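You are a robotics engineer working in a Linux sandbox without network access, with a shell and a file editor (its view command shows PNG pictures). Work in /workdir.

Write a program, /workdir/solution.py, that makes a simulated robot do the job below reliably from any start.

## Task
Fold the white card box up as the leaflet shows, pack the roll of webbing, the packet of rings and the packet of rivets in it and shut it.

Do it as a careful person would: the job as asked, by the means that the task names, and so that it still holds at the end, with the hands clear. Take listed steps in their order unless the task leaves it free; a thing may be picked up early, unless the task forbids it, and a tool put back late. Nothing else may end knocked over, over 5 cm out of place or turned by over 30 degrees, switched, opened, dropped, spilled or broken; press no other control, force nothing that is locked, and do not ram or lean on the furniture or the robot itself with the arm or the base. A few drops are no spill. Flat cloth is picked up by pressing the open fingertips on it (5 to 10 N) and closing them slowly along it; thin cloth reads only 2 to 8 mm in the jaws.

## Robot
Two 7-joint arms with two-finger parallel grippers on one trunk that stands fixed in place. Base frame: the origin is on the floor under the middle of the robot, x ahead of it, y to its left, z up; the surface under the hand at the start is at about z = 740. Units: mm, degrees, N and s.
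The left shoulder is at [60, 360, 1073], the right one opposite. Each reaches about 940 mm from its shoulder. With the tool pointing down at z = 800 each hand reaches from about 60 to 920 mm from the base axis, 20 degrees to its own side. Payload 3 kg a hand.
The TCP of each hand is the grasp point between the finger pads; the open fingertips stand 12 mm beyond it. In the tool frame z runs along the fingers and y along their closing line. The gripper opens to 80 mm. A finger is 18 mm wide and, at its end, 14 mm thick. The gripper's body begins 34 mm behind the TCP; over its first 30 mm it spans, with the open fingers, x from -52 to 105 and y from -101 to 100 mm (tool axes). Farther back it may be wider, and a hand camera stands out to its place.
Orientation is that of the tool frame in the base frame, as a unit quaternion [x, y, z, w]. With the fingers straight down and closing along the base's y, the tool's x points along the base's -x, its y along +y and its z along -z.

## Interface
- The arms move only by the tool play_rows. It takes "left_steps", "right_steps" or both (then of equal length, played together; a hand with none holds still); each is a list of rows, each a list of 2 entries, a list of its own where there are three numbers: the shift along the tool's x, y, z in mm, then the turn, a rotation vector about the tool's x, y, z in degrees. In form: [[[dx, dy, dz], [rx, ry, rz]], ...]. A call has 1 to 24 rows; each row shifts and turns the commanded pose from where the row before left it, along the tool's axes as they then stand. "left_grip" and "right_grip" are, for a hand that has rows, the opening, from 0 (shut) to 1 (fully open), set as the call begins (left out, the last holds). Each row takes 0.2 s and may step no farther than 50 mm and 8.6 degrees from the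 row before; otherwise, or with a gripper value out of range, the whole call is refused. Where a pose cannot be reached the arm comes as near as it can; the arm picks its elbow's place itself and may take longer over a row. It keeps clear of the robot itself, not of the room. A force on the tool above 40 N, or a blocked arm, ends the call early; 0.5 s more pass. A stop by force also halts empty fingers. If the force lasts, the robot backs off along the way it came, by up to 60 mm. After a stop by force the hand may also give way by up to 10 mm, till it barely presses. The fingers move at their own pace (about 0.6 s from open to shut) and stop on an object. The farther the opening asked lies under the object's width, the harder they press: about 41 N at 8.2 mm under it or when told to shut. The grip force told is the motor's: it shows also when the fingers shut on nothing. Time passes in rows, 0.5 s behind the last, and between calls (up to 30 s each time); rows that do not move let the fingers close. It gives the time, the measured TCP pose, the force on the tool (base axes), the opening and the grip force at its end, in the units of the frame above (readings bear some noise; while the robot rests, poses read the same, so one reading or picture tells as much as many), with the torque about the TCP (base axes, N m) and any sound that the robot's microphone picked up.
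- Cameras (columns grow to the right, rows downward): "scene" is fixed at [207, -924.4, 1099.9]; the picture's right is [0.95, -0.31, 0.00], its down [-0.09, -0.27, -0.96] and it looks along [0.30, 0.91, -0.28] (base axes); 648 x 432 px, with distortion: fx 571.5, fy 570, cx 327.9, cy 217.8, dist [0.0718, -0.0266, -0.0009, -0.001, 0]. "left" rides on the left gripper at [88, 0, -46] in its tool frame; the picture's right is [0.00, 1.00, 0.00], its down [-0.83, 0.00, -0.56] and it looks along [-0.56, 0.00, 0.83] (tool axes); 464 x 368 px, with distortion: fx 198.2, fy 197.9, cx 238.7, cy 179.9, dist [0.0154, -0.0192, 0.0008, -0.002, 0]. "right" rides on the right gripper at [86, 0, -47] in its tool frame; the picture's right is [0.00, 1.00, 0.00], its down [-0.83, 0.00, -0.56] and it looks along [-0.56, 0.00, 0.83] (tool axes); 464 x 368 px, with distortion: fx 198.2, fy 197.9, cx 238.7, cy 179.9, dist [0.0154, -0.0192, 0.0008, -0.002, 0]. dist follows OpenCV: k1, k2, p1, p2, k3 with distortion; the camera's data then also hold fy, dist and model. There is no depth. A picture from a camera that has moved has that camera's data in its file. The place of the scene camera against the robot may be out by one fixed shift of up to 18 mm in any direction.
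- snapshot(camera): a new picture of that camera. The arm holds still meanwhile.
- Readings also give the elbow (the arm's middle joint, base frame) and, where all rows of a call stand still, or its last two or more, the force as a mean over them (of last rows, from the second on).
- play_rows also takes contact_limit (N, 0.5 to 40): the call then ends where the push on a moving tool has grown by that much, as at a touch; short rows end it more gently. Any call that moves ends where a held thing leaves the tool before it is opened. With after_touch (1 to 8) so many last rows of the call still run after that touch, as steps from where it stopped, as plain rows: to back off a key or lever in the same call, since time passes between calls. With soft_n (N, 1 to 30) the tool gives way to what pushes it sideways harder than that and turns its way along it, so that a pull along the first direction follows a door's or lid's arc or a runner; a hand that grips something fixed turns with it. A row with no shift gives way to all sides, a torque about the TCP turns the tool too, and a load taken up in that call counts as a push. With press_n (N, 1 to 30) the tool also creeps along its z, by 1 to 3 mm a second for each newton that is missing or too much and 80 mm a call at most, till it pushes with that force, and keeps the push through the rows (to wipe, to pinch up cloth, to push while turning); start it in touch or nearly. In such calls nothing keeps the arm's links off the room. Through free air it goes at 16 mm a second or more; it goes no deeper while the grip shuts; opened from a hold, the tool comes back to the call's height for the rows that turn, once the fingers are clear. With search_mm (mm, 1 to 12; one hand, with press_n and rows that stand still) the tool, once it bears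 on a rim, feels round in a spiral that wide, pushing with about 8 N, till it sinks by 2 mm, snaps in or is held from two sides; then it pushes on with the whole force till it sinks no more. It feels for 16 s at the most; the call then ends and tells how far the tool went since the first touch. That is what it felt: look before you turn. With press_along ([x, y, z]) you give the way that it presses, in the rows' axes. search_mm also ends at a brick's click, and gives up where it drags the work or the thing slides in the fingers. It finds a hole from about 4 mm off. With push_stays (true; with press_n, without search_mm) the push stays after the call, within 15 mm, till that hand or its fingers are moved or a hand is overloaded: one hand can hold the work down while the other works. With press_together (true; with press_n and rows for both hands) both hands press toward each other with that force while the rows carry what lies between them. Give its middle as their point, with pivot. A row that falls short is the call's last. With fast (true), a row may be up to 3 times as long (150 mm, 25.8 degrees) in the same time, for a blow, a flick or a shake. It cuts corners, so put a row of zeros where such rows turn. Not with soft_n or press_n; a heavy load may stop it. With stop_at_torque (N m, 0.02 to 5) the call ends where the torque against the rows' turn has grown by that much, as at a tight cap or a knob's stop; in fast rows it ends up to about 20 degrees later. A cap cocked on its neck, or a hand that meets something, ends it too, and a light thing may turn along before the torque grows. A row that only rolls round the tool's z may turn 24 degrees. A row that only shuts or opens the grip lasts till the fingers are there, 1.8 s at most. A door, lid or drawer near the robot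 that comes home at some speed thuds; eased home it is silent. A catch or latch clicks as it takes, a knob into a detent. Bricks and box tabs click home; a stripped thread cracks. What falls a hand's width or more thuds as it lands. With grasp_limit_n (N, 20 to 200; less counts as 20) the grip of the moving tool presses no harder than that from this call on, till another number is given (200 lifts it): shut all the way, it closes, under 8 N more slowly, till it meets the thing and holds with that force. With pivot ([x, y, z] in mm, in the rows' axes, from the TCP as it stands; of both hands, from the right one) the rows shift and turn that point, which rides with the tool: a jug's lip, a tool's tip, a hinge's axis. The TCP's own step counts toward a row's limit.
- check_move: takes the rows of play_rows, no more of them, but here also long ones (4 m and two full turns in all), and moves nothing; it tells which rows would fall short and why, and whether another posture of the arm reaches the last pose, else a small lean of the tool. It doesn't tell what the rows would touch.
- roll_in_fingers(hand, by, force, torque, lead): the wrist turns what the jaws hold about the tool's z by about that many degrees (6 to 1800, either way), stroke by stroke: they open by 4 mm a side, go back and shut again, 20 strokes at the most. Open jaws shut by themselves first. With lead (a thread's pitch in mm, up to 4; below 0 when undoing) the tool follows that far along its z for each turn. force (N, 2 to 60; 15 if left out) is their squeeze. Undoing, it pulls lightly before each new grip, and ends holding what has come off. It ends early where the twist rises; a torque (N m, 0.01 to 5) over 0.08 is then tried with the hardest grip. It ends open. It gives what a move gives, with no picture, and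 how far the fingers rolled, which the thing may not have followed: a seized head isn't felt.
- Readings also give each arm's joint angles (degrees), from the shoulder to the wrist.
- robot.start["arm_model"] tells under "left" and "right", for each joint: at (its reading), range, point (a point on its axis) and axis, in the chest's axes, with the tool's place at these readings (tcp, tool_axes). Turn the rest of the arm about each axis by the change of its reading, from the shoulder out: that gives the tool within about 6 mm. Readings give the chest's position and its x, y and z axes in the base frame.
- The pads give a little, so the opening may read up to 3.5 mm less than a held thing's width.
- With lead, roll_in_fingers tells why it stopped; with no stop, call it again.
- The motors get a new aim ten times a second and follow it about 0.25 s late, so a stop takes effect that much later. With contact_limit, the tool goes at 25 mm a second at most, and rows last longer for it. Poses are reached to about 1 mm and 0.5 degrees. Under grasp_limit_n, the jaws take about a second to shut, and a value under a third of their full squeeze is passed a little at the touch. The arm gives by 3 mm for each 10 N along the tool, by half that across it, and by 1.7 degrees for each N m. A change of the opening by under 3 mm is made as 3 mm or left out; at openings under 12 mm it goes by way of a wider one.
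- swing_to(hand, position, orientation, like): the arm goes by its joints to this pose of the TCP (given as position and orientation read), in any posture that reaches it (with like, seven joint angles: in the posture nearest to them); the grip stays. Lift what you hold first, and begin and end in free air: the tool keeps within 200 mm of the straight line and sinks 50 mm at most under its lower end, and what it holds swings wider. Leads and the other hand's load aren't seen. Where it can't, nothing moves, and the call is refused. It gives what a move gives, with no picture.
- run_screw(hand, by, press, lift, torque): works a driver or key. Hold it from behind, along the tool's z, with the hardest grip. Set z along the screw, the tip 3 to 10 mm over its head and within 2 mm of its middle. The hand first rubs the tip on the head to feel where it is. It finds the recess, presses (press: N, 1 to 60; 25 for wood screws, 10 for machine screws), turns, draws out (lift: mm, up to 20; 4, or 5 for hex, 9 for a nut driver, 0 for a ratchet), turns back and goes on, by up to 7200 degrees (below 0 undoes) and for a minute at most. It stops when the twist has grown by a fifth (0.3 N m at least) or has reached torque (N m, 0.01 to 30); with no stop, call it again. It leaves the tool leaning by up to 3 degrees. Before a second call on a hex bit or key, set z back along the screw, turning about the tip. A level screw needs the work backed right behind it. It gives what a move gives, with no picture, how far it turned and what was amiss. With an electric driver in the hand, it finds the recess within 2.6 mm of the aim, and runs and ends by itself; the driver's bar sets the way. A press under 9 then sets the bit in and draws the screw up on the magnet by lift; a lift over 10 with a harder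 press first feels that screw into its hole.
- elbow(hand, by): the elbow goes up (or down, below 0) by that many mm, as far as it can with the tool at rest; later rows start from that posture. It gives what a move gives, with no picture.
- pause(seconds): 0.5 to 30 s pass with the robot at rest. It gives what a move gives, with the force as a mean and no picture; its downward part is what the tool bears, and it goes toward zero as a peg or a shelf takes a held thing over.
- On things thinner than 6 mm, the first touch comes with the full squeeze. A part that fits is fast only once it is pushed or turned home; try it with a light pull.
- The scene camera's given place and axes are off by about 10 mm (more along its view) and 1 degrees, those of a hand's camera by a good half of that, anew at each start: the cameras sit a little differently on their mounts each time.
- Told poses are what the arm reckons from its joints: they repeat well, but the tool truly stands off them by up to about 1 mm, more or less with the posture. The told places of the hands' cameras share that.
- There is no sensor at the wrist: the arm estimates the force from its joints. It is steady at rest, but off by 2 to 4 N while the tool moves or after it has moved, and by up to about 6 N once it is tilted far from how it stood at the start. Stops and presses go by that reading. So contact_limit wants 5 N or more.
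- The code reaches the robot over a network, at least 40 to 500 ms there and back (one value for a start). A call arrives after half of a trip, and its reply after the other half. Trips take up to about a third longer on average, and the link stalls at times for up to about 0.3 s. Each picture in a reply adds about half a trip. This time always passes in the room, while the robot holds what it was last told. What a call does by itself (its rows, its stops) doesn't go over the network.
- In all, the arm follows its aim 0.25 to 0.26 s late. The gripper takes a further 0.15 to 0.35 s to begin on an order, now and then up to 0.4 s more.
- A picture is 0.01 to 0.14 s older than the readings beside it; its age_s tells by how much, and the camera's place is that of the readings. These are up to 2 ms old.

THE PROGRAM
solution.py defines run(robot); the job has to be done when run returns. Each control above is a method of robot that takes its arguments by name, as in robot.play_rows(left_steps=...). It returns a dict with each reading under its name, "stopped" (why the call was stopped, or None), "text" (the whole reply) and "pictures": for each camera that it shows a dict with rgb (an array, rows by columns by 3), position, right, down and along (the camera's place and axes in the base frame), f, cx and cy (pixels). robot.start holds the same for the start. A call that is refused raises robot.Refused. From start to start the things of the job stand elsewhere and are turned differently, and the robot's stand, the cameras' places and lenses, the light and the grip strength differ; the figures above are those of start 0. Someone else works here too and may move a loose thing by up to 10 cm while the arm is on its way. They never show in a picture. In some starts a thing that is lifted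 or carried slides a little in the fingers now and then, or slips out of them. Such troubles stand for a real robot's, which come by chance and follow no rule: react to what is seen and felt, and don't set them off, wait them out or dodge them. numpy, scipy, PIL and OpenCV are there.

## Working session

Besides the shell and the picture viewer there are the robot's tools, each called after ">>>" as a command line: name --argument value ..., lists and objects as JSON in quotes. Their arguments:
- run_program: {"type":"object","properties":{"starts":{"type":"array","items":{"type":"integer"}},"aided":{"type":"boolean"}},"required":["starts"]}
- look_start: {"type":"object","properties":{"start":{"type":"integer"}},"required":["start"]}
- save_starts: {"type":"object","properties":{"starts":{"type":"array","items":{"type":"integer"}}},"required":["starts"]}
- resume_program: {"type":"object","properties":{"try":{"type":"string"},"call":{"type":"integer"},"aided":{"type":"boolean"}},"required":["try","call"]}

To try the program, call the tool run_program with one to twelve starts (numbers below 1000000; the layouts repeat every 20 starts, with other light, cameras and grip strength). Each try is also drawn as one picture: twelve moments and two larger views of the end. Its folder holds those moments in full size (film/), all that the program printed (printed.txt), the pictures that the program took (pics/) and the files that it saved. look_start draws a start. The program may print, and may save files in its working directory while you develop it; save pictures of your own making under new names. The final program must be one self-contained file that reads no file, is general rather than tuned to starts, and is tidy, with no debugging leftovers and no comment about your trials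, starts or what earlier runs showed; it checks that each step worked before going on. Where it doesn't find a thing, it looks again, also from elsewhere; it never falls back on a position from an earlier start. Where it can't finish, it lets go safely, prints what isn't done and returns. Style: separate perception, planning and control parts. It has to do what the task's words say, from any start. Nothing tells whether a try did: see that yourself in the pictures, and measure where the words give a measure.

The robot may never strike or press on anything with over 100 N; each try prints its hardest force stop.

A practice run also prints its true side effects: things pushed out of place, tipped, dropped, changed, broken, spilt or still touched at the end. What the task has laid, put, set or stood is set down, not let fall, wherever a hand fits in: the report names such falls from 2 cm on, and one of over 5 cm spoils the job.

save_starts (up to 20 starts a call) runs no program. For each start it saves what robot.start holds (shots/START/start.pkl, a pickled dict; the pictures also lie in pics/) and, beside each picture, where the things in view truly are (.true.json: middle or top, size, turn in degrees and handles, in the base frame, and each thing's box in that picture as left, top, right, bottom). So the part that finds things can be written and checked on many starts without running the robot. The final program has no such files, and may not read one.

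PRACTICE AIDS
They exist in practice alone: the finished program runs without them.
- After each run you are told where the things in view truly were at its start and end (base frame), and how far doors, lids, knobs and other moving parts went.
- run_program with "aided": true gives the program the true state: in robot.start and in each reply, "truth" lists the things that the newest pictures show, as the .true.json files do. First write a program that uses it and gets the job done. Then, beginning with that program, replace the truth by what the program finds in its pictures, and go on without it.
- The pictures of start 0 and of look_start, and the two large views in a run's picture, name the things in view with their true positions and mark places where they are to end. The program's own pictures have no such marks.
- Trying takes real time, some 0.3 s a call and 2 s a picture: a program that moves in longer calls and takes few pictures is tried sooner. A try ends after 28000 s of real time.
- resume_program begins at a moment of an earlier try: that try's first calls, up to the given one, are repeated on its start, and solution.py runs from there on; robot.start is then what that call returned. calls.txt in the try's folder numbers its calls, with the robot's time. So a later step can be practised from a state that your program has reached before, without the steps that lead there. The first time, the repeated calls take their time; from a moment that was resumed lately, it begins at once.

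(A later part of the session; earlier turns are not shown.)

```bash
cd /workdir && cat src/e_control.py src/g_run.py
```

```text
# ======================================================================================
# Control
# ======================================================================================

class Stopped(Trouble):
    """A move ended early; `rest` holds, for each hand, the poses that it did not reach."""

    def __init__(self, reason, rest):
        super().__init__(reason)
        self.rest = rest


class Rig:
    """The two arms and their cameras, in the work frame."""

    def __init__(self, robot):
        self.robot = robot
        self.reply = robot.start
        self.mirror = 1
        self.mounts = {hand: np.zeros(7) for hand in HANDS}
        self.aim = {hand: np.r_[0, 0, 0, 180.0, 0, 0] for hand in HANDS}
        self.bearing_down = {}
        self.inexact = set()
        self.clicks = 0
        self.headroom = TRAVEL_HEIGHT
        self._lose_aim(HANDS)

    # ---- readings

    def arm(self, hand):
        return hand if self.mirror > 0 else other(hand)

    @property
    def flip(self):
        return np.diag([1.0, self.mirror, 1.0])

    def reading(self, hand, name):
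        return self.reply[f"{self.arm(hand)}_{name}"]

    def measured(self, hand):
        place = self.flip @ self.reading(hand, "position") - [0, 0, TABLE_Z]
        axes = self.flip @ Rotation.from_quat(self.reading(hand, "orientation")).as_matrix() @ self.flip
        back = -axes[:, 2]
        slant = np.hypot(*back[:2])
        lean = back[:2] / max(slant, 1e-9) * np.degrees(np.arctan2(slant, back[2]))
        turn = bearing(rotation([-lean[1], lean[0], 0]).T @ axes[:, 0])
        return np.r_[place, self.aim[hand][3] + wrap(turn - self.aim[hand][3]), lean]

    def lag(self, hand):
        """How far the hand stands off its aim: the arm is a spring, so this tells what it meets."""
        return (self.measured(hand) - self.aim[hand])[:3]

    def load(self, hand):
        return self.reading(hand, "wrist_force")[2]

    def gap(self, hand):
        return self.reading(hand, "finger_gap")

    def holds_something(self, hand):
        return self.gap(hand) > 10 and self.reading(hand, "gripper_force") > 10

    def lowest_tip(self, hand):
        pose = self.measured(hand)
        return min(tool_point(pose, np.array([x, y, 12.0]))[2] for x in (-9, 9) for y in (-14, 14))

    def look(self, hand):
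        arm = self.arm(hand)
        picture = self._ask(self.robot.snapshot, camera=arm)["pictures"][arm]
        return View(picture, self.measured(hand), self.gap(hand), self.mirror, self.mounts[arm])

    def mirror_frame(self):
        self.mirror = -self.mirror
        self.aim = {hand: self.aim[other(hand)] * [1, -1, 1, -1, 1, -1] + [0, 0, 0, 360, 0, 0] for hand in HANDS}
        self.inexact = {other(hand) for hand in self.inexact}

    # ---- moving

    def _lose_aim(self, hands):
        self.inexact |= set(hands)
        for hand in hands:
            self.aim[hand] = self.measured(hand)

    def _ask(self, method, **arguments):
        try:
            reply = method(**arguments)
        except self.robot.Refused as refusal:
            raise Trouble(f"refused: {refusal}") from refusal
        self.clicks += sum(line.count("click") for line in reply["text"].splitlines() if "heard" in line)
        return reply

    def _call(self, method, **arguments):
        self.reply = self._ask(method, **arguments)

    def wait(self, seconds):
        if seconds:
            self._call(self.robot.pause, seconds=seconds)

    def _swing(self, hand, like):
        pose = self.aim[hand]
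        self._call(self.robot.swing_to, hand=self.arm(hand), like=[float(angle) for angle in like],
                   position=(self.flip @ pose[:3] + [0, 0, TABLE_Z]).tolist(),
                   orientation=Rotation.from_matrix(self.flip @ attitude(pose) @ self.flip).as_quat().tolist())
        self.inexact.discard(hand)

    def fix_aim(self, hand):
        """Rows are relative; after a stop, tell the arm its pose outright so that both agree on it."""
        if hand in self.inexact:
            self._swing(hand, self.reading(hand, "joint angles"))

    def straighten(self, hand):
        """An elbow that has wandered sideways would bring the forearms together: stand it upright again."""
        for _ in range(3):
            joints = self.reading(hand, "joint angles")
            self._swing(hand, [0, joints[1], 0, joints[3], 0, joints[5], 0])
            if abs(self.reading(hand, "joint angles")[4]) < 8:
                break

    def spread_elbow(self, hand, drop):
        """Swing the elbow out and down, which turns the forearm away from the other hand."""
        joints = np.array(self.reading(hand, "joint angles"))
        self._swing(hand, joints + (20 - joints[2]) * np.array([-1, 0, 1, 0, 0, 0, 0]))
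        self._call(self.robot.elbow, hand=self.arm(hand), by=-drop)
        self._swing(hand, self.reading(hand, "joint angles"))

    def _rows(self, start, poses):
        rows = []
        for pose in poses:
            axes = attitude(start)
            turn = Rotation.from_matrix(self.flip @ axes.T @ attitude(pose) @ self.flip).as_rotvec(degrees=True)
            rows.append([(self.flip @ axes.T @ (pose - start)[:3]).tolist(), turn.tolist()])
            start = pose
        return rows

    def play(self, ways, gaps=None, mm=40.0, degrees=8.3, **options):
        """Take the hands through their poses together; raises Stopped where that ends early."""
        dense = densify([[self.aim[hand], *way] for hand, way in ways.items()], mm, degrees)
        dense = densify([[self.aim[hand], *(uncramped(hand, pose) for pose in way)] for hand, way in zip(ways, dense)], 48, 8.9)
        ways = dict(zip(ways, dense))
        for first in range(0, dense.shape[1], 24):
            arguments = dict(options)
            for hand, way in ways.items():
                arguments[self.arm(hand) + "_steps"] = self._rows(self.aim[hand], way[first:first + 24])
                if (gaps or {}).get(hand) is not None:
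                    arguments[self.arm(hand) + "_grip"] = float(np.clip(gaps[hand] / WIDE_OPEN, 0, 1))
            self._call(self.robot.play_rows, **arguments)
            for hand, way in ways.items():
                self.aim[hand] = way[first:first + 24][-1]
            short = re.search(r".*short by.*", self.reply["text"])
            if self.reply["stopped"] or short:
                reason = str(self.reply["stopped"] or short.group())
                self._lose_aim(HANDS if self.reply["stopped"] else ways)
                row = re.search(r"row (\d+)", reason)
                done = first + (int(row.group(1)) - 1 if row else 0)
                raise Stopped(reason, {hand: way[done:] for hand, way in ways.items()})

    def move(self, hand, way, gap=None, **options):
        self.play({hand: way}, {hand: gap}, **options)

    def grip(self, hand, gap, rows=5, **options):
        self.move(hand, [self.aim[hand]] * rows, gap, **options)

    @contextmanager
    def pinching(self, hand, name, force, opening, thickness=CARD):
        """Hold a wall by its faces, and let go of it whatever happens."""
        try:
            self.work(hand, [self.aim[hand]] * 6, 0, grasp_limit_n=force)
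            if not -2 < self.gap(hand) - thickness < 3.2:
                raise Trouble(f"the fingers missed the {name}")
            yield
        finally:
            self.grip(hand, opening, grasp_limit_n=200)

    def work(self, hand, way, gap=None, **options):
        """A move in touch with the card.  A jolt, or card that shifts in the jaws, slackens both arms: press anew and go on."""
        holder, jolts = other(hand), 0.0
        while True:
            try:
                if jolts and holder in self.bearing_down:
                    self.move(holder, [self.bearing_down[holder]], mm=2)
                return self.move(hand, way, gap, **options)
            except Stopped as stop:
                way = stop.rest.get(hand, way)
                jolts += 0.4 if "left the tool" in str(stop) else 1
                if jolts >= 3:
                    raise

    def touch(self, hand, way, force, gap=None):
        """Move gently till something is met; tells whether it was."""
        try:
            self.move(hand, way, gap, mm=3, contact_limit=force)
        except Stopped:
            return True
        return False

    def skim(self, hand, pose_at, floor, height):
        """Bring the fingertips down to this height over the floor, as measured.  Gives the aim that it took."""
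        aim = height
        for _ in range(6):
            self.work(hand, [pose_at(aim)], mm=0.5)
            excess = self.lowest_tip(hand) - floor - height
            if excess < 0.1:
                break
            aim -= min(0.6, excess + 0.2)
        return aim

    def travel(self, hand, goal, gap=None, height=0.0):
        """Up, across and down to a pose."""
        height = max(height, self.headroom)
        if hand in self.inexact:
            self.move(hand, [at_height(self.aim[hand], max(height, self.aim[hand][2]))])
            self.fix_aim(hand)
        start = self.aim[hand]
        if gap is not None or not np.allclose(start, goal, atol=0.01):
            self.move(hand, [at_height(start, max(height, start[2])), at_height(goal, max(height, goal[2])), goal], gap)

    def bear_down(self, hand, prop, frame):
        """Press the fingertips on the card and leave them there."""
        if prop.elbow_drop:
            self.travel(hand, at_height(prop.over(frame, 0), TRAVEL_HEIGHT), prop.gap)
            self.spread_elbow(hand, prop.elbow_drop)
        self.travel(hand, prop.over(frame, 6), prop.gap)
        self.bearing_down[hand] = prop.aim(hand, frame)
        self.work(hand, [prop.over(frame, 0.5), self.bearing_down[hand]], mm=2)
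        if not 0.25 * prop.depth < self.lag(hand)[2] < prop.depth + 5:
            raise Trouble("the fingers do not bear on the card")

    def let_up(self, hand):
        """Back out along the fingers."""
        self.bearing_down.pop(hand, None)
        return backed(self.aim[hand], 14)

    def lift_off(self, hand):
        """Back out and rise.  A hand that leans toward the robot stands up on the way, or the arm would fold into itself."""
        clear = self.let_up(hand)
        if self.aim[hand][2] < TRAVEL_HEIGHT - 1:
            top = at_height(clear, max(TRAVEL_HEIGHT, clear[2]))
            self.work(hand, [clear, leant(top, [max(0, -top[4]), 0])])

    def unfold(self, hand):
        """Free an arm that has come too near the robot's body."""
        self.move(hand, [leant(self.aim[hand], 12 * unit(self.aim[hand][:2] - SHOULDER[hand]))])


def steps(job):
    """The job in order.  Before each step the box is brought to the place for that work, unless it lies there."""
    def at(station, action, *arguments):
        return lambda: (job.settle(job.stations[station]), action(*arguments))

    return [
        ("finding the box", job.find_work),
        ("drawing the box within reach", job.draw_in_blank),
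        ("folding the near side", job.fold_first_side),
        ("folding the far side", at(FAR_TRAY_WORK, job.fold, FAR_SIDE)),
        *((f"turning the {ear_name(sign, end)} in", at(station, job.fold_ear, sign, end))
          for sign, station in ((FAR, FAR_TRAY_WORK), (NEAR, NEAR_WORK)) for end in (FRONT, BACK)),
        ("locking the front wall", at(NEAR_WORK, job.fold_front)),
        ("raising the back wall", job.raise_back_wall),
        *((f"folding the {crease.name}", partial(job.fold_on_lid, crease, station))
          for crease, station in ((FAR_WING, FAR_WING_WORK), (NEAR_WING, NEAR_WORK), (FLAP, NEAR_WORK))),
        ("setting the tray down", at(PACKING, job.set_tray_down)),
        *((f"packing the {goods.name}", at(PACKING, job.pack, goods)) for goods in GOODS),
        ("checking the packing", job.check_packing),
        ("shutting the lid", at(PACKING, job.shut)),
    ]


def run(robot):
    job = Job(robot)
    plan = steps(job)
    for number, (_, action) in enumerate(plan):
        try:
            action()
        except (GiveUp, Trouble) as failure:
            print(f"Gave up: {failure}.  Not done: {', '.join(name for name, _ in plan[number:])}.")
            break
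    else:
        print("The box is folded, packed and shut.")
    job.withdraw()
```

```bash
cd /workdir && sed -n 1,330p src/f_job.py
```

```text
# ======================================================================================
# The job
# ======================================================================================

def succeeds(what, action):
    try:
        action()
    except Trouble as trouble:
        print(f"{what}: {trouble}")
        return False
    return True


class Job:
    def __init__(self, robot):
        self.rig = Rig(robot)
        self.box = None
        self.site = None
        self.stations = {}
        self.doubted = None
        self.is_shut = False
        self.places = {}
        self.packed = set()

    def persist(self, what, done, act, recover, tries=4):
        """Act, draw back and look, till the looks tell that it is done."""
        for _ in range(tries):
            if done():
                return
            if not succeeds(what, act) or not done():
                if not any(succeeds(what, recover) for _ in range(3)):
                    break
        if not done():
            raise GiveUp(f"no success in {what}")

    # ---- looking

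    def survey_views(self, x):
        rig = self.rig
        goals = {hand: Frame().pose([x, 300 * outward(hand), 380], 180, (12, 0)) for hand in HANDS}
        rig.play({hand: [at_height(rig.aim[hand], max(rig.aim[hand][2], 300)), goals[hand]] for hand in HANDS},
                 {hand: WIDE_OPEN for hand in HANDS})
        return [rig.look(hand) for hand in HANDS]

    def survey(self):
        """Find the blank, learn how the cameras sit from views all round it, and map the table."""
        rig = self.rig
        for hand in HANDS:
            rig.fix_aim(hand)
            rig.mounts[hand][:] = 0
        views = []
        for x in SURVEY_XS:
            views += self.survey_views(x)
            box = find_blank(views) if len(views) > 2 else None
            if box:
                break
        else:
            raise Trouble("the flat box is not to be seen")
        if abs(box.frame.yaw) > 90:
            rig.mirror_frame()
            for view in views:
                view.mirror()
            box = Box(Frame(box.frame.x, -box.frame.y, wrap(180 - box.frame.yaw)))

        middle = np.clip(box.frame.to_work([0, 70]), [400, -120], [600, 120])
        for hand in HANDS:
            rig.move(other(hand), [Frame().pose([450, -460 * outward(hand), 330], 180)])
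            for turn in (90, 0) if hand == LEFT else (270, 360):
                ahead = np.array([cos(turn), sin(turn)]) * (0 if turn % 180 == 0 else 50)
                rig.move(hand, [view_pose(middle + ahead, turn, 290)])
                views.append(rig.look(hand))
            rig.move(hand, [Frame().pose([450, 460 * outward(hand), 330], 180)])
        box, agreed = fit_box(views, box, mounts=list(rig.mounts.values()), reaches=(12, 7, 3, 2))
        if agreed < 0.6:
            raise Trouble("the pictures of the flat box disagree")
        self.box = box
        self.note_goods(views)
        self.site = Site(views, box, list(self.places.values()))
        self.stations = choose_stations(self.site)

    def find_work(self):
        self.persist("finding the flat box", lambda: self.site is not None, self.survey, lambda: None, tries=3)

    def note_goods(self, views):
        for goods in GOODS:
            seen = [s for s in (find_goods(view, goods) for view in views) if s]
            if seen:
                self.places[goods] = min(seen, key=lambda s: s.misfit)

    def search(self, goods):
        """Look into the box and over the table for a thing whose place is not known."""
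        if goods not in self.places:
            self.note_goods([self.view_from_above(0, CLOSE_VIEW_HEIGHT)])
        for x in SURVEY_XS:
            if goods not in self.places:
                self.stand_back()
                self.note_goods(self.survey_views(x))
        if goods not in self.places:
            raise Trouble(f"the {goods.name} is not to be seen")

    def rest(self, hand):
        rig = self.rig
        if hand in rig.inexact or not np.allclose(rig.aim[hand], rest_pose(hand)):
            try:
                rig.lift_off(hand)
                rig.travel(hand, rest_pose(hand))
            except Stopped as stop:
                if "robot's body" in str(stop):
                    rig.unfold(hand)
                raise
            rig.straighten(hand)

    def stand_back(self):
        for hand in sorted(HANDS, key=lambda hand: -self.rig.aim[hand][0]):
            self.rest(hand)

    def withdraw(self):
        """Leave with the hands clear of the work."""
        if self.stations:
            any(succeeds("drawing the hands back", self.stand_back) for _ in range(3))

    def view_from_above(self, y, height=VIEW_HEIGHT):
        rig, frame = self.rig, self.box.frame
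        place = frame.to_work([-10, y])
        hand = LEFT if place[1] > 0 else RIGHT
        self.stand_back()
        rig.travel(hand, view_pose(np.minimum(place, [620, 1e3]), 180 + frame.yaw, height), height=height)
        return rig.look(hand)

    def inspect(self, y=0.0, unknowns=()):
        """See where the box lies and how the given creases stand; if need be from elsewhere.  A tipped tray may have rocked back."""
        if self.box.tipped and ROCKER_STATES not in unknowns:
            unknowns = [ROCKER_STATES, *unknowns]
        for shift, height in ((0, VIEW_HEIGHT), (110, VIEW_HEIGHT + 70), (-110, VIEW_HEIGHT + 70)):
            view = self.view_from_above(y + shift, height)
            box = track_box(view, self.box, unknowns)
            if box:
                self.box = box
                return self.note_goods([view])
        raise Trouble("the box is not to be seen")

    def inspect_crease(self, crease, guesses):
        """Seen from its hinge's side, a panel raised a little looks like a flat one: then look from beyond its edge."""
        self.inspect(np.clip(crease.hinge.y, -20, 230), [guesses])
        if sum(map(self.box.angle, guesses[0].keys() & {crease.name, *FRONT_CREASES})) < 45:
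            x, y = self.box.frame.carry(crease.hinge).to_work([crease.depth + 80, 0])
            self.stand_back()
            pose = view_pose([np.clip(x, 230, 760), y], turn_for(crease.hand, 0 if x > 560 else 180), VIEW_HEIGHT)
            self.rig.travel(crease.hand, pose, height=VIEW_HEIGHT)
            self.box = track_box(self.rig.look(crease.hand), self.box, [guesses]) or self.box
            note('second look', {k: round(self.box.angle(k)) for k in guesses[0]})

    def confirm_box(self, hand):
        """Make sure that nobody has moved the box.  A doubt that the next look from above does not bear out is dropped."""
        frame, doubted, self.doubted = self.box.frame, self.doubted, None
        if doubted is None or frame.distance(doubted) > 4:
            seen, agreed = fit_box([self.rig.look(hand)], self.box, self.box.loose, reaches=(6, 3))
            note('approach', round(agreed, 2), seen.frame.origin - frame.origin, round(seen.frame.yaw - frame.yaw, 1))
            if agreed < (0.2 if self.rig.holds_something(hand) else 0.35) or frame.distance(seen.frame) > 5:
                self.doubted = frame
                raise Trouble("the box seems to have moved")

    def approach(self, hand, pose, gap):
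        self.stand_back()
        self.rig.travel(hand, at_height(pose, max(pose[2], TRAVEL_HEIGHT)), gap)
        self.confirm_box(hand)

    def hold(self, hand, prop):
        self.approach(hand, prop.over(self.box.frame, 0), prop.gap)
        self.rig.bear_down(hand, prop, self.box.frame)

    # ---- the goods

    def obstacles(self, goods):
        """What stands up from the table beside this thing."""
        raised = [corners for corners in self.box.slabs().values() if corners[..., 2].max() > 10]
        return raised + [sighting.corners() for neighbour, sighting in self.places.items() if neighbour is not goods]

    def make_room(self, hand, pose):
        """Draw the box aside where its raised lid keeps the hand from a thing."""
        if self.box.loose and not within_walls(self.box, pose):
            refuge = choose_refuge(self.site, self.box, hand, pose)
            if refuge.distance(self.box.frame) > 1:
                self.drag(refuge)
                self.inspect()
                raise Trouble("it lay too close to the lid")

    def pick(self, goods):
        """Look closely, take the thing across its width and make sure of it.  Gives the hand and the sighting."""
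        rig = self.rig
        self.search(goods)
        sighting = self.places.pop(goods)
        self.packed.discard(goods)
        hand = hand_for(sighting.frame)
        self.rest(other(hand))
        for _ in range(3):
            turn, opening = plan_grasp(self.site, hand, sighting, self.obstacles(goods))
            self.make_room(hand, grasp_pose(sighting, turn))
            rig.travel(hand, Frame().pose(np.r_[sighting.frame.origin[:2], TRAVEL_HEIGHT], turn), WIDE_OPEN)
            before, sighting = sighting, find_goods(rig.look(hand), goods)
            if sighting is None:
                raise Trouble(f"the {goods.name} is no longer there")
            if sighting.frame.distance(before.frame) < 15:
                break
        if not sighting.goods.round:
            turn += wrap(sighting.frame.yaw - turn, 180)
        floor = CARD if within_walls(self.box, sighting.frame.origin) else 0.0

        def pose(z):
            return Frame().pose(np.r_[sighting.frame.origin[:2], floor + z], turn)

        rig.move(hand, [pose(TRAVEL_HEIGHT - 30)], opening)
        rig.move(hand, [pose(max(WALL_TOP if floor else 0, sighting.goods.height) + 12)])
        tilt = abs(attitude(uncramped(hand, pose(0)))[2, 1])
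        if rig.touch(hand, [pose(max(grasp_height(sighting.goods), 3 + tilt * (opening / 2 + FINGER_THICKNESS)))], 12):
            raise Trouble(f"the fingers came down on something beside the {goods.name}")
        rig.grip(hand, 0, rows=6)
        note('picked', goods.name, rig.gap(hand), sighting.goods.width, sighting.frame, round(sighting.misfit, 1))
        if abs(rig.gap(hand) + 1 - sighting.goods.width) > 5:
            rig.grip(hand, opening)
            raise Trouble(f"the fingers missed the {goods.name}")
        return hand, sighting

    def let_go(self, hand, goods):
        """Open the fingers.  The roll's soft rim may cling to one, so the hand rises a little and looks."""
        rig, pose, width = self.rig, self.rig.aim[hand], self.rig.gap(hand)
        if not goods.round:
            return rig.grip(hand, width + 11)
        for turn in (15, -15, 30, -30):
            rig.grip(hand, WIDE_OPEN)
            before = rig.look(hand)
            rig.move(hand, [shifted(pose, [0, 0, 16])], mm=8)
            if not rides_along(goods, before, rig.look(hand)):
                return
            rig.move(hand, [pose, pose + [0, 0, 0, turn, 0, 0]], mm=4)
            rig.grip(hand, width + 2)
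        raise GiveUp(f"the {goods.name} clings to a finger")

    def set_down(self, hand, goods, goal):
        """Lower the thing till it bears, wherever it now sits in the fingers, and let go."""
        self.rig.move(hand, [shifted(goal, [0, 0, 13])], mm=15)
        self.rig.touch(hand, [shifted(goal, [0, 0, -1.5])], 7)
        self.let_go(hand, goods)

    def transfer(self, goods, choose_goal, before_lowering=None):
        """Carry a thing to a pose.  If that goes wrong while it is still held, it is put back."""
        rig = self.rig
        hand, sighting = self.pick(goods)
        start, goal = rig.aim[hand], choose_goal(hand, sighting)
        if within_walls(self.box, start) and within_walls(self.box, goal) and abs(goal[3] - start[3]) < 25:
            way, before_lowering = [shifted(pose, [0, 0, 26]) for pose in (start, goal)], None
        else:
            way = plan_carry(self.site, self.box, hand, sighting.goods, start, goal, self.obstacles(goods))
            note('carry', np.array([[*self.box.frame.to_local(p[:2]), p[2] - start[2]] for p in way[::3]]).round().astype(int).tolist())
        try:
            rig.move(hand, way, mm=20)
            if abs(rig.gap(hand) + 1 - sighting.goods.width) > 5:
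                raise Trouble(f"the {goods.name} has slipped out")
            if before_lowering:
                before_lowering(hand)
            self.set_down(hand, goods, goal)
        except Trouble:
            if rig.holds_something(hand):
                rig.travel(hand, shifted(start, [0, 0, 20]))
                self.set_down(hand, goods, start)
            raise
        rig.lift_off(hand)
        self.note_goods([rig.look(hand)])

    def park(self, goods, ground):
        def spot(hand, sighting):
            place = choose_parking(self.site, sighting, ground, self.obstacles(goods))
            return Frame().pose(place + [0, 0, grasp_height(sighting.goods)], self.rig.aim[hand][3])

        self.transfer(goods, spot)

    def clear_ground(self, frames, more=()):
        ground = needed_ground(frames, self.stations) + list(more)

        def aside(goods):
            sighting = self.places.get(goods)
            return goods in self.packed or (sighting is not None and not in_the_way(self.site, sighting, ground))

        def look_again(goods):
            self.stand_back()
            self.search(goods)

        for goods in GOODS:
            self.persist(f"moving the {goods.name} aside", lambda: aside(goods),
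                         lambda: self.park(goods, ground), lambda: look_again(goods))

    def is_packed(self, goods):
        """It has to lie well in the box, and to have been set down there rather than lost from the fingers."""
        return goods in self.packed and goods in self.places and well_packed(self.box, self.places[goods])

    def pack(self, goods):
        def berth(hand, sighting):
            return self.box.frame.pose(goods.berth.origin + [0, 0, CARD + grasp_height(sighting.goods)], 180)

        def put_in():
            self.transfer(goods, berth, self.confirm_box)
            self.packed.add(goods)

        self.persist(f"packing the {goods.name}", lambda: self.is_packed(goods), put_in, self.inspect, tries=8)

    def check_packing(self):
        """A last look into the box before the lid hides what is in it."""
        self.places.clear()
        for goods in GOODS:
            self.search(goods)
            self.pack(goods)

    # ---- the blank

    def push(self, goal):
        rig, push = self.rig, Push(self.box.frame, goal)
        self.clear_ground(push.places(), [push.fingers()])
        self.approach(push.hand, push.pose(-10, 0), WIDE_OPEN)
        rig.travel(push.hand, push.pose(-10, 6))
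        z = rig.skim(push.hand, lambda height: push.pose(-10, height), 0.0, 1.4)
        self.box = Box(push.places()[-1])
        rig.move(push.hand, [push.pose(np.linalg.norm(push.shift), z)], mm=6)
        rig.move(push.hand, [push.pose(np.linalg.norm(push.shift) - 5, z + 8)])

    def draw_in_blank(self):
        goal = choose_first_place(self.site, self.box.frame)
        note('first place', goal)
        self.persist("pushing the flat box within reach", lambda: self.box.frame.distance(goal) < 18,
```

```bash
cd /workdir && sed -n 330,640p src/f_job.py
```

```text
        self.persist("pushing the flat box within reach", lambda: self.box.frame.distance(goal) < 18,
                     lambda: self.push(goal), lambda: self.inspect(60), tries=6)
        self.clear_ground([self.box.frame])

    @contextmanager
    def holding_wall(self, hand, grip):
        """Take the box by its near side wall, and back out along the fingers afterwards."""
        rig = self.rig
        self.approach(hand, backed(grip, 82), 44)
        try:
            rig.move(hand, [grip], mm=20)
            with rig.pinching(hand, "side wall", 45, 44):
                fine('held')
                yield
        finally:
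            fine('free')
            rig.move(hand, [backed(rig.aim[hand], 45)], mm=15)

    def drag(self, place):
        frames, tilt = plan_slide(self.site, self.box.frame, place), self.box.angle("base")
        hand = RIGHT if self.box.loose else hand_for(Frame(y=frames[0].y + frames[-1].y))
        grips = [wall_grip(hand, frame, tilt) for frame in frames]
        with self.holding_wall(hand, grips[0]):
            self.box = replace(self.box, frame=place)
            self.rig.move(hand, [shifted(grip, [0, 0, 1.5]) for grip in grips] + grips[-1:], mm=8, degrees=2)

    def slide(self, place):
        self.clear_ground(plan_slide(self.site, self.box.frame, place))
        self.drag(place)

    def settle(self, place):
        def placed():
            frame = self.box.frame
            return frame.distance(place) < 15 and abs(frame.yaw - place.yaw) < 4

        self.persist("sliding the box into place", placed, lambda: self.slide(place), self.inspect)
        self.clear_ground([self.box.frame])

    # ---- folding

    def take_stand(self, crease, pose, gap):
        """One hand holds the card, the other comes to a pose; the one that the other's forearm passes over goes first."""
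        if crease.holder.elbow_drop:
            self.approach(crease.hand, pose, gap)
            self.rig.travel(crease.hand, pose, gap)
            self.rig.bear_down(other(crease.hand), crease.holder, self.box.frame)
        else:
            self.hold(other(crease.hand), crease.holder)
            self.rig.travel(crease.hand, pose, gap)

    def bite(self, crease, angle):
        """Feel for the flat panel's top and edge, and lift it by that edge.  Gives its hinge as felt."""
        rig, hand, depth = self.rig, crease.hand, crease.depth
        above = 8 + depth * sin(max(angle, 0))
        hinge = self.box.frame.carry(crease.hinge)

        def pose(reach, z):
            return bite_pose(crease, hinge, reach, z)

        self.take_stand(crease, pose(depth - 18, above), 0)
        rig.work(hand, [pose(depth - 18, 0.3)], mm=2)
        hinge = replace(hinge, z=rig.lowest_tip(hand) - CARD + 0.2)
        if abs(hinge.z) > 2.2:
            raise Trouble(f"the {crease.name} does not lie where it was seen")
        rig.move(hand, [pose(depth - 18, above), pose(depth + 4, above), pose(depth + 4, 2.4)], mm=10)
        z = rig.skim(hand, lambda height: pose(depth + 3, height), hinge.z, 0.9)
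        rig.work(hand, [pose(depth - BITE, (z + 0.8) / 2)], mm=1.5)
        resisted = (rig.lag(hand) @ hinge.axes)[0]
        note(f'bite {crease.name} dz {hinge.z:.2f} z {z:.1f} then {rig.lowest_tip(hand) - hinge.z:.1f} resisted {resisted:.1f}')
        if not 1.5 < resisted < BITE + 3:
            raise Trouble(f"the fingers did not meet the edge of the {crease.name}")
        hinge = hinge.carry(Frame(resisted - BITE + BITE_GIVE))
        arc, away = plan_bite(crease, hinge)
        rig.move(hand, arc)
        left = rig.lag(hand) @ hinge.axes @ [cos(crease.bite_to), 0, sin(crease.bite_to)]
        note(f'   left {left:.1f}')
        rig.work(hand, away, mm=10)
        if left < 1.5:
            raise Trouble(f"the {crease.name} slipped off the finger")
        return hinge

    def stroke(self, crease, peak):
        rig, hand, angle = self.rig, crease.hand, self.box.angle(crease.name)
        hinge = self.bite(crease, angle) if angle < BITE_BELOW else self.box.frame.carry(crease.hinge)
        way_in, over, way_out = plan_stroke(crease, hinge, angle, peak)
        if angle >= BITE_BELOW:
            self.take_stand(crease, way_in[0], 0)
        rig.move(hand, way_in)
        rig.work(hand, over)
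        peek('peak')
        rig.wait(crease.dwell)
        rig.work(hand, way_out)

    def fold(self, crease, prepare=None):
        name, least = crease.name, crease.least
        peaks = []

        def act():
            if prepare:
                prepare()
            angle = self.box.angle(name)
            peak = min(peaks[-1] + least + 2 - angle, 172) if peaks and angle > least - 15 else crease.peak
            self.stroke(crease, peak)
            peaks.append(peak)

        ears = family([name])[1:]
        guesses = [{name: a, **{ear: min(0, 150 - 2 * a) for ear in ears}} for a in range(0, 104, 3)]
        self.persist(f"folding the {name}", lambda: self.box.angle(name) >= least, act,
                     lambda: self.inspect_crease(crease, guesses), tries=5)

    def fold_first_side(self):
        self.fold(first_crease(self.box.frame))

    def sweep_ear(self, sign, end):
        rig, hand = self.rig, EAR_HAND[end]
        self.hold(other(hand), EAR_HOLDER[end])
        way_in, sweep = plan_ear(self.box.frame, sign, end)
        rig.travel(hand, way_in[0], WIDE_OPEN)
        rig.move(hand, way_in[1:])
        rig.work(hand, sweep, mm=25)

    def fold_ear(self, sign, end):
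        name = ear_name(sign, end)
        unknowns = [[{part(sign, "side"): a} for a in range(66, 94, 3)], [{name: a} for a in range(-32, 112, 4)]]
        self.persist(f"turning the {name} in", lambda: self.box.angle(name) >= EAR_REST,
                     lambda: self.sweep_ear(sign, end), lambda: self.inspect(0, unknowns))

    def pinch_walls(self, roll):
        """With the palm lightly on the rim, bring the tabs over their slots by the lightest pinch that does it."""
        rig = self.rig
        for pinch in (8, 7, 6, 5):
            rig.work(RIGHT, [rig.aim[RIGHT]] * 3, 15)
            rig.work(RIGHT, [roll.astride(0)], mm=4)
            rig.work(RIGHT, [roll.astride(2), *[roll.astride(4)] * 8], pinch)
            fine(f'pinch {pinch}')
            roll.centre(rig.lag(RIGHT))
            if rig.gap(RIGHT) < DOUBLE_WALL + 0.2:
                break
        return pinch

    def press_rim(self, roll, pinch):
        """The palm presses the tabs home.  The pads that guide the walls also brake them, so the jaws ease and shut by turns."""
        rig, depth = self.rig, 9.0
        rig.work(RIGHT, [roll.astride(depth)], mm=1)
        for force in (24, 27, 29, 31):
            while rig.load(RIGHT) < force and depth < 20 and not self.latched():
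                depth += np.clip((force - rig.load(RIGHT)) / 2.8, 0.6, 2)
                rig.work(RIGHT, [roll.astride(depth)], mm=0.7)
            fine('latch pre')
            rig.work(RIGHT, [roll.astride(depth, 1.5)] * 6 + [roll.astride(depth + 1, 1.5)] * 6, pinch + 3.1)
            fine('latch open')
            if self.latched():
                break
            rig.work(RIGHT, [roll.astride(depth)] * 6, pinch)
            fine('latch shut')
        rig.work(RIGHT, [roll.astride(3)], mm=3)

    def latched(self):
        return self.rig.clicks >= 2

    def latch(self, roll, caught):
        for pose, gap in roll.pinching(caught):
            self.rig.work(RIGHT, [(self.rig.aim[RIGHT] + pose) / 2, pose, pose], gap)
        fine('pinched')
        if not DOUBLE_WALL - 2 < self.rig.gap(RIGHT) < 2.5 * DOUBLE_WALL:
            raise Trouble("the walls are not between the fingers")
        for _ in range(3):
            self.press_rim(roll, self.pinch_walls(roll))
            if self.latched():
                return
        raise Trouble("the tabs do not click home")

    def front_stands(self):
        return self.box.angle("front wall") > 80 and self.box.angle("rim") > 35

    def follow(self, way, gap):
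        """Come down beside the front wall, then work it."""
        self.rig.move(RIGHT, way[:1], gap)
        self.rig.move(RIGHT, way[1:2])
        self.rig.work(RIGHT, way[2:], mm=4)

    def raise_front(self, roll):
        """The front wall's crease is the stiffest: bend it first, holding the inner wall as a handle."""
        rig, start = self.rig, max(0.0, self.box.angle("front wall"))
        self.follow(roll.reaching(start), roll.GAP)
        fine('reached')
        with rig.pinching(RIGHT, "inner wall", 35, roll.GAP):
            fine('held')
            rig.work(RIGHT, roll.lifting(start, roll.LIFT))
            fine('lifted')
            rig.wait(4)
            rig.work(RIGHT, roll.lifting(roll.LIFT, roll.RELEASE))
            fine('back')
        rig.move(RIGHT, [shifted(rig.aim[RIGHT], [0, 0, 55])], mm=12)
        fine('free')

    def roll_front(self):
        """Go on from however far the front wall and the inner wall are raised."""
        rig, raised = self.rig, sum(map(self.box.angle, FRONT_CREASES))
        caught = raised > 145 and not self.front_stands()
        if raised < BITE_BELOW:
            roll = FrontRoll(self.bite(INNER_WALL, raised))
        else:
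            roll = FrontRoll(self.box.frame.carry(INNER_WALL.hinge))
            self.take_stand(INNER_WALL, roll.rolling()[0], roll.GAP)
        if self.front_stands():
            self.follow(roll.straddling(), roll.GAP)
        elif caught:
            self.follow(roll.catching(), WIDE_OPEN)
        else:
            if self.box.angle("front wall") < 28:
                self.raise_front(roll)
            self.follow(roll.rolling(), roll.GAP)
        fine('rolled')
        if not self.front_stands():
            rig.clicks = 0
        try:
            self.latch(roll, caught)
        finally:
            rig.work(RIGHT, [rig.aim[RIGHT]] * 5, WIDE_OPEN)

    def fold_front(self):
        guesses = [dict(zip(FRONT_CREASES, angles)) for angles in FRONT_STATES]
        self.persist("locking the front wall", lambda: self.front_stands() and self.latched(),
                     self.roll_front, lambda: self.inspect_crease(INNER_WALL, guesses))
        self.box = self.box.bent({**guesses[-1], FAR_SIDE.name: 89, NEAR_SIDE.name: 89})

    def inspect_rocker(self):
        self.inspect(110, [ROCKER_STATES])

    def tip(self, *stages):
        """Tip the tray about the back wall's crease to one angle after another, and stay at each for its time."""
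        frame, tilt = self.box.frame, self.box.angle("base")
        self.rig.headroom = TIPPED_HEADROOM
        with self.holding_wall(RIGHT, tipping(frame, tilt, tilt)[0]):
            for goal, dwell in stages:
                self.rig.work(RIGHT, tipping(frame, tilt, goal))
                fine('tipped')
                self.rig.wait(dwell)
                tilt = goal

    def raise_back_wall(self):
        """Bend its crease with the tray as the lever: the lid stays on the table, which then backs the wings and the flap."""
        if not self.box.tipped:
            self.settle(self.stations[TIPPING])
        self.persist("raising the back wall", lambda: self.box.tipped,
                     lambda: self.tip((UPRIGHT, 15), (TIPPED_REST, 0)), self.inspect_rocker)

    def fold_on_lid(self, crease, station):
        self.fold(crease, lambda: (self.raise_back_wall(), self.settle(self.stations[station])))

    def set_tray_down(self):
        self.persist("setting the tray down", lambda: self.box.loose == ["back wall"], lambda: self.tip((0, 0)), self.inspect_rocker)

    def lid_angle(self):
        return sum(map(self.box.angle, LID_CREASES))

    def lay_lid_over(self, way):
        """One hand holds the box by its rim while the other brings the lid over; then it steers the flap in."""
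        rig = self.rig
        rig.bear_down(RIGHT, RIM_HOLDER, self.box.frame)
        raising = way.raising()
        rig.travel(LEFT, raising[0], 0, LID_HEADROOM)
        rig.work(LEFT, raising[1:], mm=7)
        peek('raised')
        rig.work(RIGHT, [rig.let_up(RIGHT), way.tucking(-108)], mm=8)
        rig.work(LEFT, way.lowering(52, 72))
        peek('72')
        rig.work(RIGHT, [way.tucking(-71.5)], mm=4)
        peek('pushed')
        rig.work(LEFT, way.lowering(72, 78.5))
        peek('tucked')
        rig.move(RIGHT, [way.tucking(-125)], mm=10)

    def close_lid(self):
        rig, way = self.rig, LidWay(self.box)
        self.stand_back()
        try:
            if self.lid_angle() < 165:
                self.lay_lid_over(way)
            else:
                rig.travel(LEFT, way.pushing(90, 78.5, 89), 0)
            for pose in way.lowering(78.5, 93):
                rig.work(LEFT, [pose])
                if rig.lag(LEFT)[2] > 5:
                    raise Trouble("something keeps the lid from going down")
            peek('down')
            rig.wait(20)
            rig.move(LEFT, [shifted(rig.aim[LEFT], [0, 0, 30])], mm=4)
        finally:
            rig.headroom = LID_HEADROOM

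    def inspect_lid(self):
        self.inspect(60, [[dict(zip(LID_CREASES, angles)) for angles in LID_STATES]])

    def check_shut(self):
        """A lid that looks shut from high up is looked at again from close by."""
        shut = fit_shut(self.view_from_above(0), self.box)
        self.is_shut = bool(shut and fit_shut(self.view_from_above(0, CLOSE_VIEW_HEIGHT), shut))
        peek('lid seen')
        if not self.is_shut:
            self.inspect_lid()

    def shut(self):
        self.persist("shutting the lid", lambda: self.is_shut, self.close_lid, self.check_shut)
```

```bash
cd /workdir && ls runs | tail -12 && cat dev/d1.py && cat dev/build.sh && cat dev/lg.sh && cat dev/d5.py && cat dev/harness.py
```

```text
109_start117
109_start118
109_start119
110_start0
111_start0
112_start0
113_start21
113_start24
113_start25
113_start27
113_start36
113_start39
PEEK=0
def run(robot):
    j=begin(robot); plan=steps(j)
    for name,action in plan[globals().get('FIRST',0):]:
        note('==',name); t=time.time()
        try: action()
        except (GiveUp,Trouble) as e: say('END',name,type(e).__name__,e); break
        if name.startswith('finding'): checkpoint(j); f=j.box.frame; note('found',np.array([f.x,f.y,f.yaw]),[(w.x,w.y,w.yaw) for w in j.stations.values()],'mirror',j.rig.mirror)
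    else: say('DONE')
    j.withdraw()
#!/bin/bash
# build.sh [driver.py [checkpoint.pkl [first step]]]
cd /workdir; cat src/[a-g]_*.py > solution.py
if [ -n "$1" ]; then cat dev/harness.py dev/dl.py >> solution.py
 if [ -n "$2" ]; then python3 - "$2" >> solution.py <<'P'
import sys,pickle,zlib,base64,re
c=pickle.load(open(sys.argv[1],'rb')); c['n']=int(re.findall(r'c(\d+)\.pkl',sys.argv[1])[0])
print('STATE=',base64.b64encode(zlib.compress(pickle.dumps(c))))
P
 fi
 [ -n "$3" ] && echo "FIRST=$3" >> solution.py
 cat dev/$1 >> solution.py
else grep -v -E '^ *(note|peek|fine)\(' solution.py > s.tmp; mv s.tmp solution.py
fi
python3 -m py_compile solution.py
#!/bin/bash
cd /workdir; for d in $(ls -d runs/* | tail -${1:-1}); do echo "== $d"; grep -v -e straighten -e '  ->' $d/log.txt; done
PEEK=0
def run(robot):
    j=begin(robot); plan=steps(j)
    for name,action in plan[globals().get('FIRST',0):globals().get("LAST",19)]:
        note('==',name)
        try: action()
        except (GiveUp,Trouble) as e: say('END',name,type(e).__name__,e); break
    else: say('DONE')


# ---- development harness
import pickle, time
np.set_printoptions(precision=1, suppress=True, linewidth=200)
AB={'ls':'side','rs':'side','lfe':'front ear','rfe':'front ear','lbe':'back ear','rbe':'back ear','llw':'wing','rlw':'wing','fw':'front wall','wt':'rim','iw':'inner wall','bw':'back wall','l':'lid','lf':'flap'}
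class Spy:
    def __init__(s,robot): s.r=robot; s.start=robot.start; s.Refused=robot.Refused; s.n=0; s.T={}; s.fresh={}; s.pic=None; s.note(robot.start); s.log=open('log.txt','w'); s.tr=open('trace.txt','w'); s.old={}
    def note(s,rep):
        t=rep.get('truth')
        if t:
            s.fresh={x['name']:x for x in (t.get('things',t) if isinstance(t,dict) else t)}; s.T.update(s.fresh)
    def __getattr__(s,k):
        def call(**a):
            rep=getattr(s.r,k)(**a); s.n+=1; s.note(rep)
            if 'left_elbow' in rep:
                import traceback; st=[f.name for f in traceback.extract_stack() if f.name not in('call','_call','_ask','play','move','<lambda>','persist','<module>','run','run_path','_run_code','_run_module_code','_run_module_as_main','succeeds')]
                print(s.n,k,'/'.join(st[-2:]),*[f"| {h[0]} p{np.round(rep[h+'_position']).astype(int)-[0,0,740]} q{np.round(rep[h+'_joint angles']).astype(int)} e{np.round(rep[h+'_elbow']).astype(int)-[0,0,740]}" for h in HANDS],file=s.tr,flush=True)
            if k=='snapshot': s.pic=rep['pictures'][a['camera']]
            if rep.get('stopped') and 'contact_limit' not in a or 'short by' in rep['text']:
                import traceback; st=[f.name for f in traceback.extract_stack() if f.name not in('call','_call','_ask','play','move','<lambda>','persist','<module>','run','run_path','_run_code','_run_module_code','_run_module_as_main')]
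                m=re.search(r'.*short by.*',rep['text']); say(f'[{s.n}] STOP',st[-3:],str(rep['stopped'] or m.group())[:140])
            for l in rep['text'].splitlines():
                if 'leant' in l or 'thud' in l: say(f'[{s.n}]',l)
            return rep
        return call
def say(*a):
    print(*a)
def note(*a):
    print(f'[{SPY.n}]',*a,file=SPY.log,flush=True)
def truth_angles(m):
    out={}
    for n,t in SPY.fresh.items():
        if n.startswith('white card box ') and 'now' in t:
            ab=''.join(w[0] for w in n[15:].split()); name=AB[ab]
            if name in('side','front ear','back ear','wing'): name=part((1 if ab[0]=='r' else -1)*m,name)
            out[name]=t['now']
    if 'tilt' in SPY.fresh.get('white card box',{}): out['base']=SPY.fresh['white card box']['tilt']
    return out
def truth_frame(m):
    t=SPY.fresh.get('white card box')
    a=t and t.get('tilt',0); return t and Frame(t['centre'][0],t['centre'][1]*m,wrap(t['yaw']*m,180)).carry(Frame(0,-86.6*(1-cos(a))))
def short(d): return ' '.join(''.join(w[0] for w in k.split())+{'flap':'p','wing':'g'}.get(k.split()[-1],'')+f'={v:.0f}' for k,v in d.items())
def peek(tag=''):
    if not globals().get('PEEK',1): return
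    SPY.snapshot(camera='scene'); a={k:round(v) for k,v in truth_angles(JOB.rig.mirror).items()}; f=truth_frame(JOB.rig.mirror)
    note('  peek',tag,short({k:v for k,v in a.items() if SPY.old.get(k,0)!=v}),f and f'box {f.x:.0f} {f.y:.0f} {f.yaw:.0f}',*[f'{h[0]} lag{JOB.rig.lag(h)} F{np.array(JOB.rig.reading(h,"wrist_force"))}' for h in HANDS if JOB.rig.aim[h][2]<100]); SPY.old.update(a)
_look=Rig.look
def look(s,hand):
    v=_look(s,hand); a=s.arm(hand)
    pickle.dump(dict(pic=SPY.pic,pose=s.measured(hand),gap=s.gap(hand),mirror=s.mirror,arm=a,mount=s.mounts[a].copy(),truth=SPY.fresh,angles=truth_angles(s.mirror),
                     box=JOB.box and (JOB.box.frame.x,JOB.box.frame.y,JOB.box.frame.yaw,JOB.box.angles)),open(f'v{SPY.n:03d}.pkl','wb'))
    return v
Rig.look=look
_inspect=Job.inspect
def inspect(s,*a,**k):
    before=s.box.angles; old=dict(SPY.old); v=_inspect(s,*a,**k); f=s.box.frame; t=truth_frame(s.rig.mirror); A=truth_angles(s.rig.mirror); SPY.old.update({k:round(v) for k,v in A.items()})
    note(f'inspect t={s.rig.reply["time"]:.0f} box {f.x:.1f} {f.y:.1f} {f.yaw:.1f}',t and f'err {f.x-t.x:.1f} {f.y-t.y:.1f} {f.yaw-t.yaw:.1f}','| est',short({k:v for k,v in s.box.angles.items() if before.get(k)!=v}),'| true',short({k:v for k,v in A.items() if abs(v-old.get(k,0))>1.5}))
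    if s.packed: note('    goods',*[f'{g.name[-6:]} {s.box.frame.to_local(p.frame.origin)[:2]} {wrap(p.frame.yaw-f.yaw,180):.0f} h{p.goods.height} m{p.misfit:.1f}' for g,p in s.places.items()])
    checkpoint(s); return v
Job.inspect=inspect
def checkpoint(s):
    pickle.dump(dict(mirror=s.rig.mirror,mounts=s.rig.mounts,aim=s.rig.aim,packed=[GOODS.index(g) for g in s.packed],box=(s.box.frame.x,s.box.frame.y,s.box.frame.yaw,s.box.angles),
        loose={GOODS.index(g):(v.frame.x,v.frame.y,v.frame.yaw) for g,v in s.places.items()},
        site=s.site and (s.site._room.clip(-120,250).astype(np.float16),s.site._support.clip(-120,250).astype(np.float16))),open(f'c{SPY.n:03d}.pkl','wb'))
def begin(robot):
    global SPY,JOB
    SPY=Spy(robot)
    if 'left_position' not in robot.start: SPY.start=robot.pause(seconds=.5)
    JOB=j=Job(SPY)
    if 'STATE' in globals():
        import base64,zlib; c=pickle.loads(zlib.decompress(base64.b64decode(STATE))); SPY.n=c['n']
        j.rig.mirror=c['mirror']; j.rig.mounts=c['mounts']; j.rig.aim=c['aim']; j.rig.inexact=set(); j.box=Box(Frame(*c['box'][:3]),c['box'][3])
        j.packed={GOODS[i] for i in c.get('packed',[])}
        j.places={GOODS[i]:Sighting(GOODS[i],Frame(*v),1) for i,v in c['loose'].items()}
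        j.site=Site.__new__(Site); j.site.map=TableMap([]); j.site._room,j.site._support=[x.astype(float) for x in c['site']]; j.stations=choose_stations(j.site)
        if 'left_position' not in robot.start: SPY.n+=1
    return j
```

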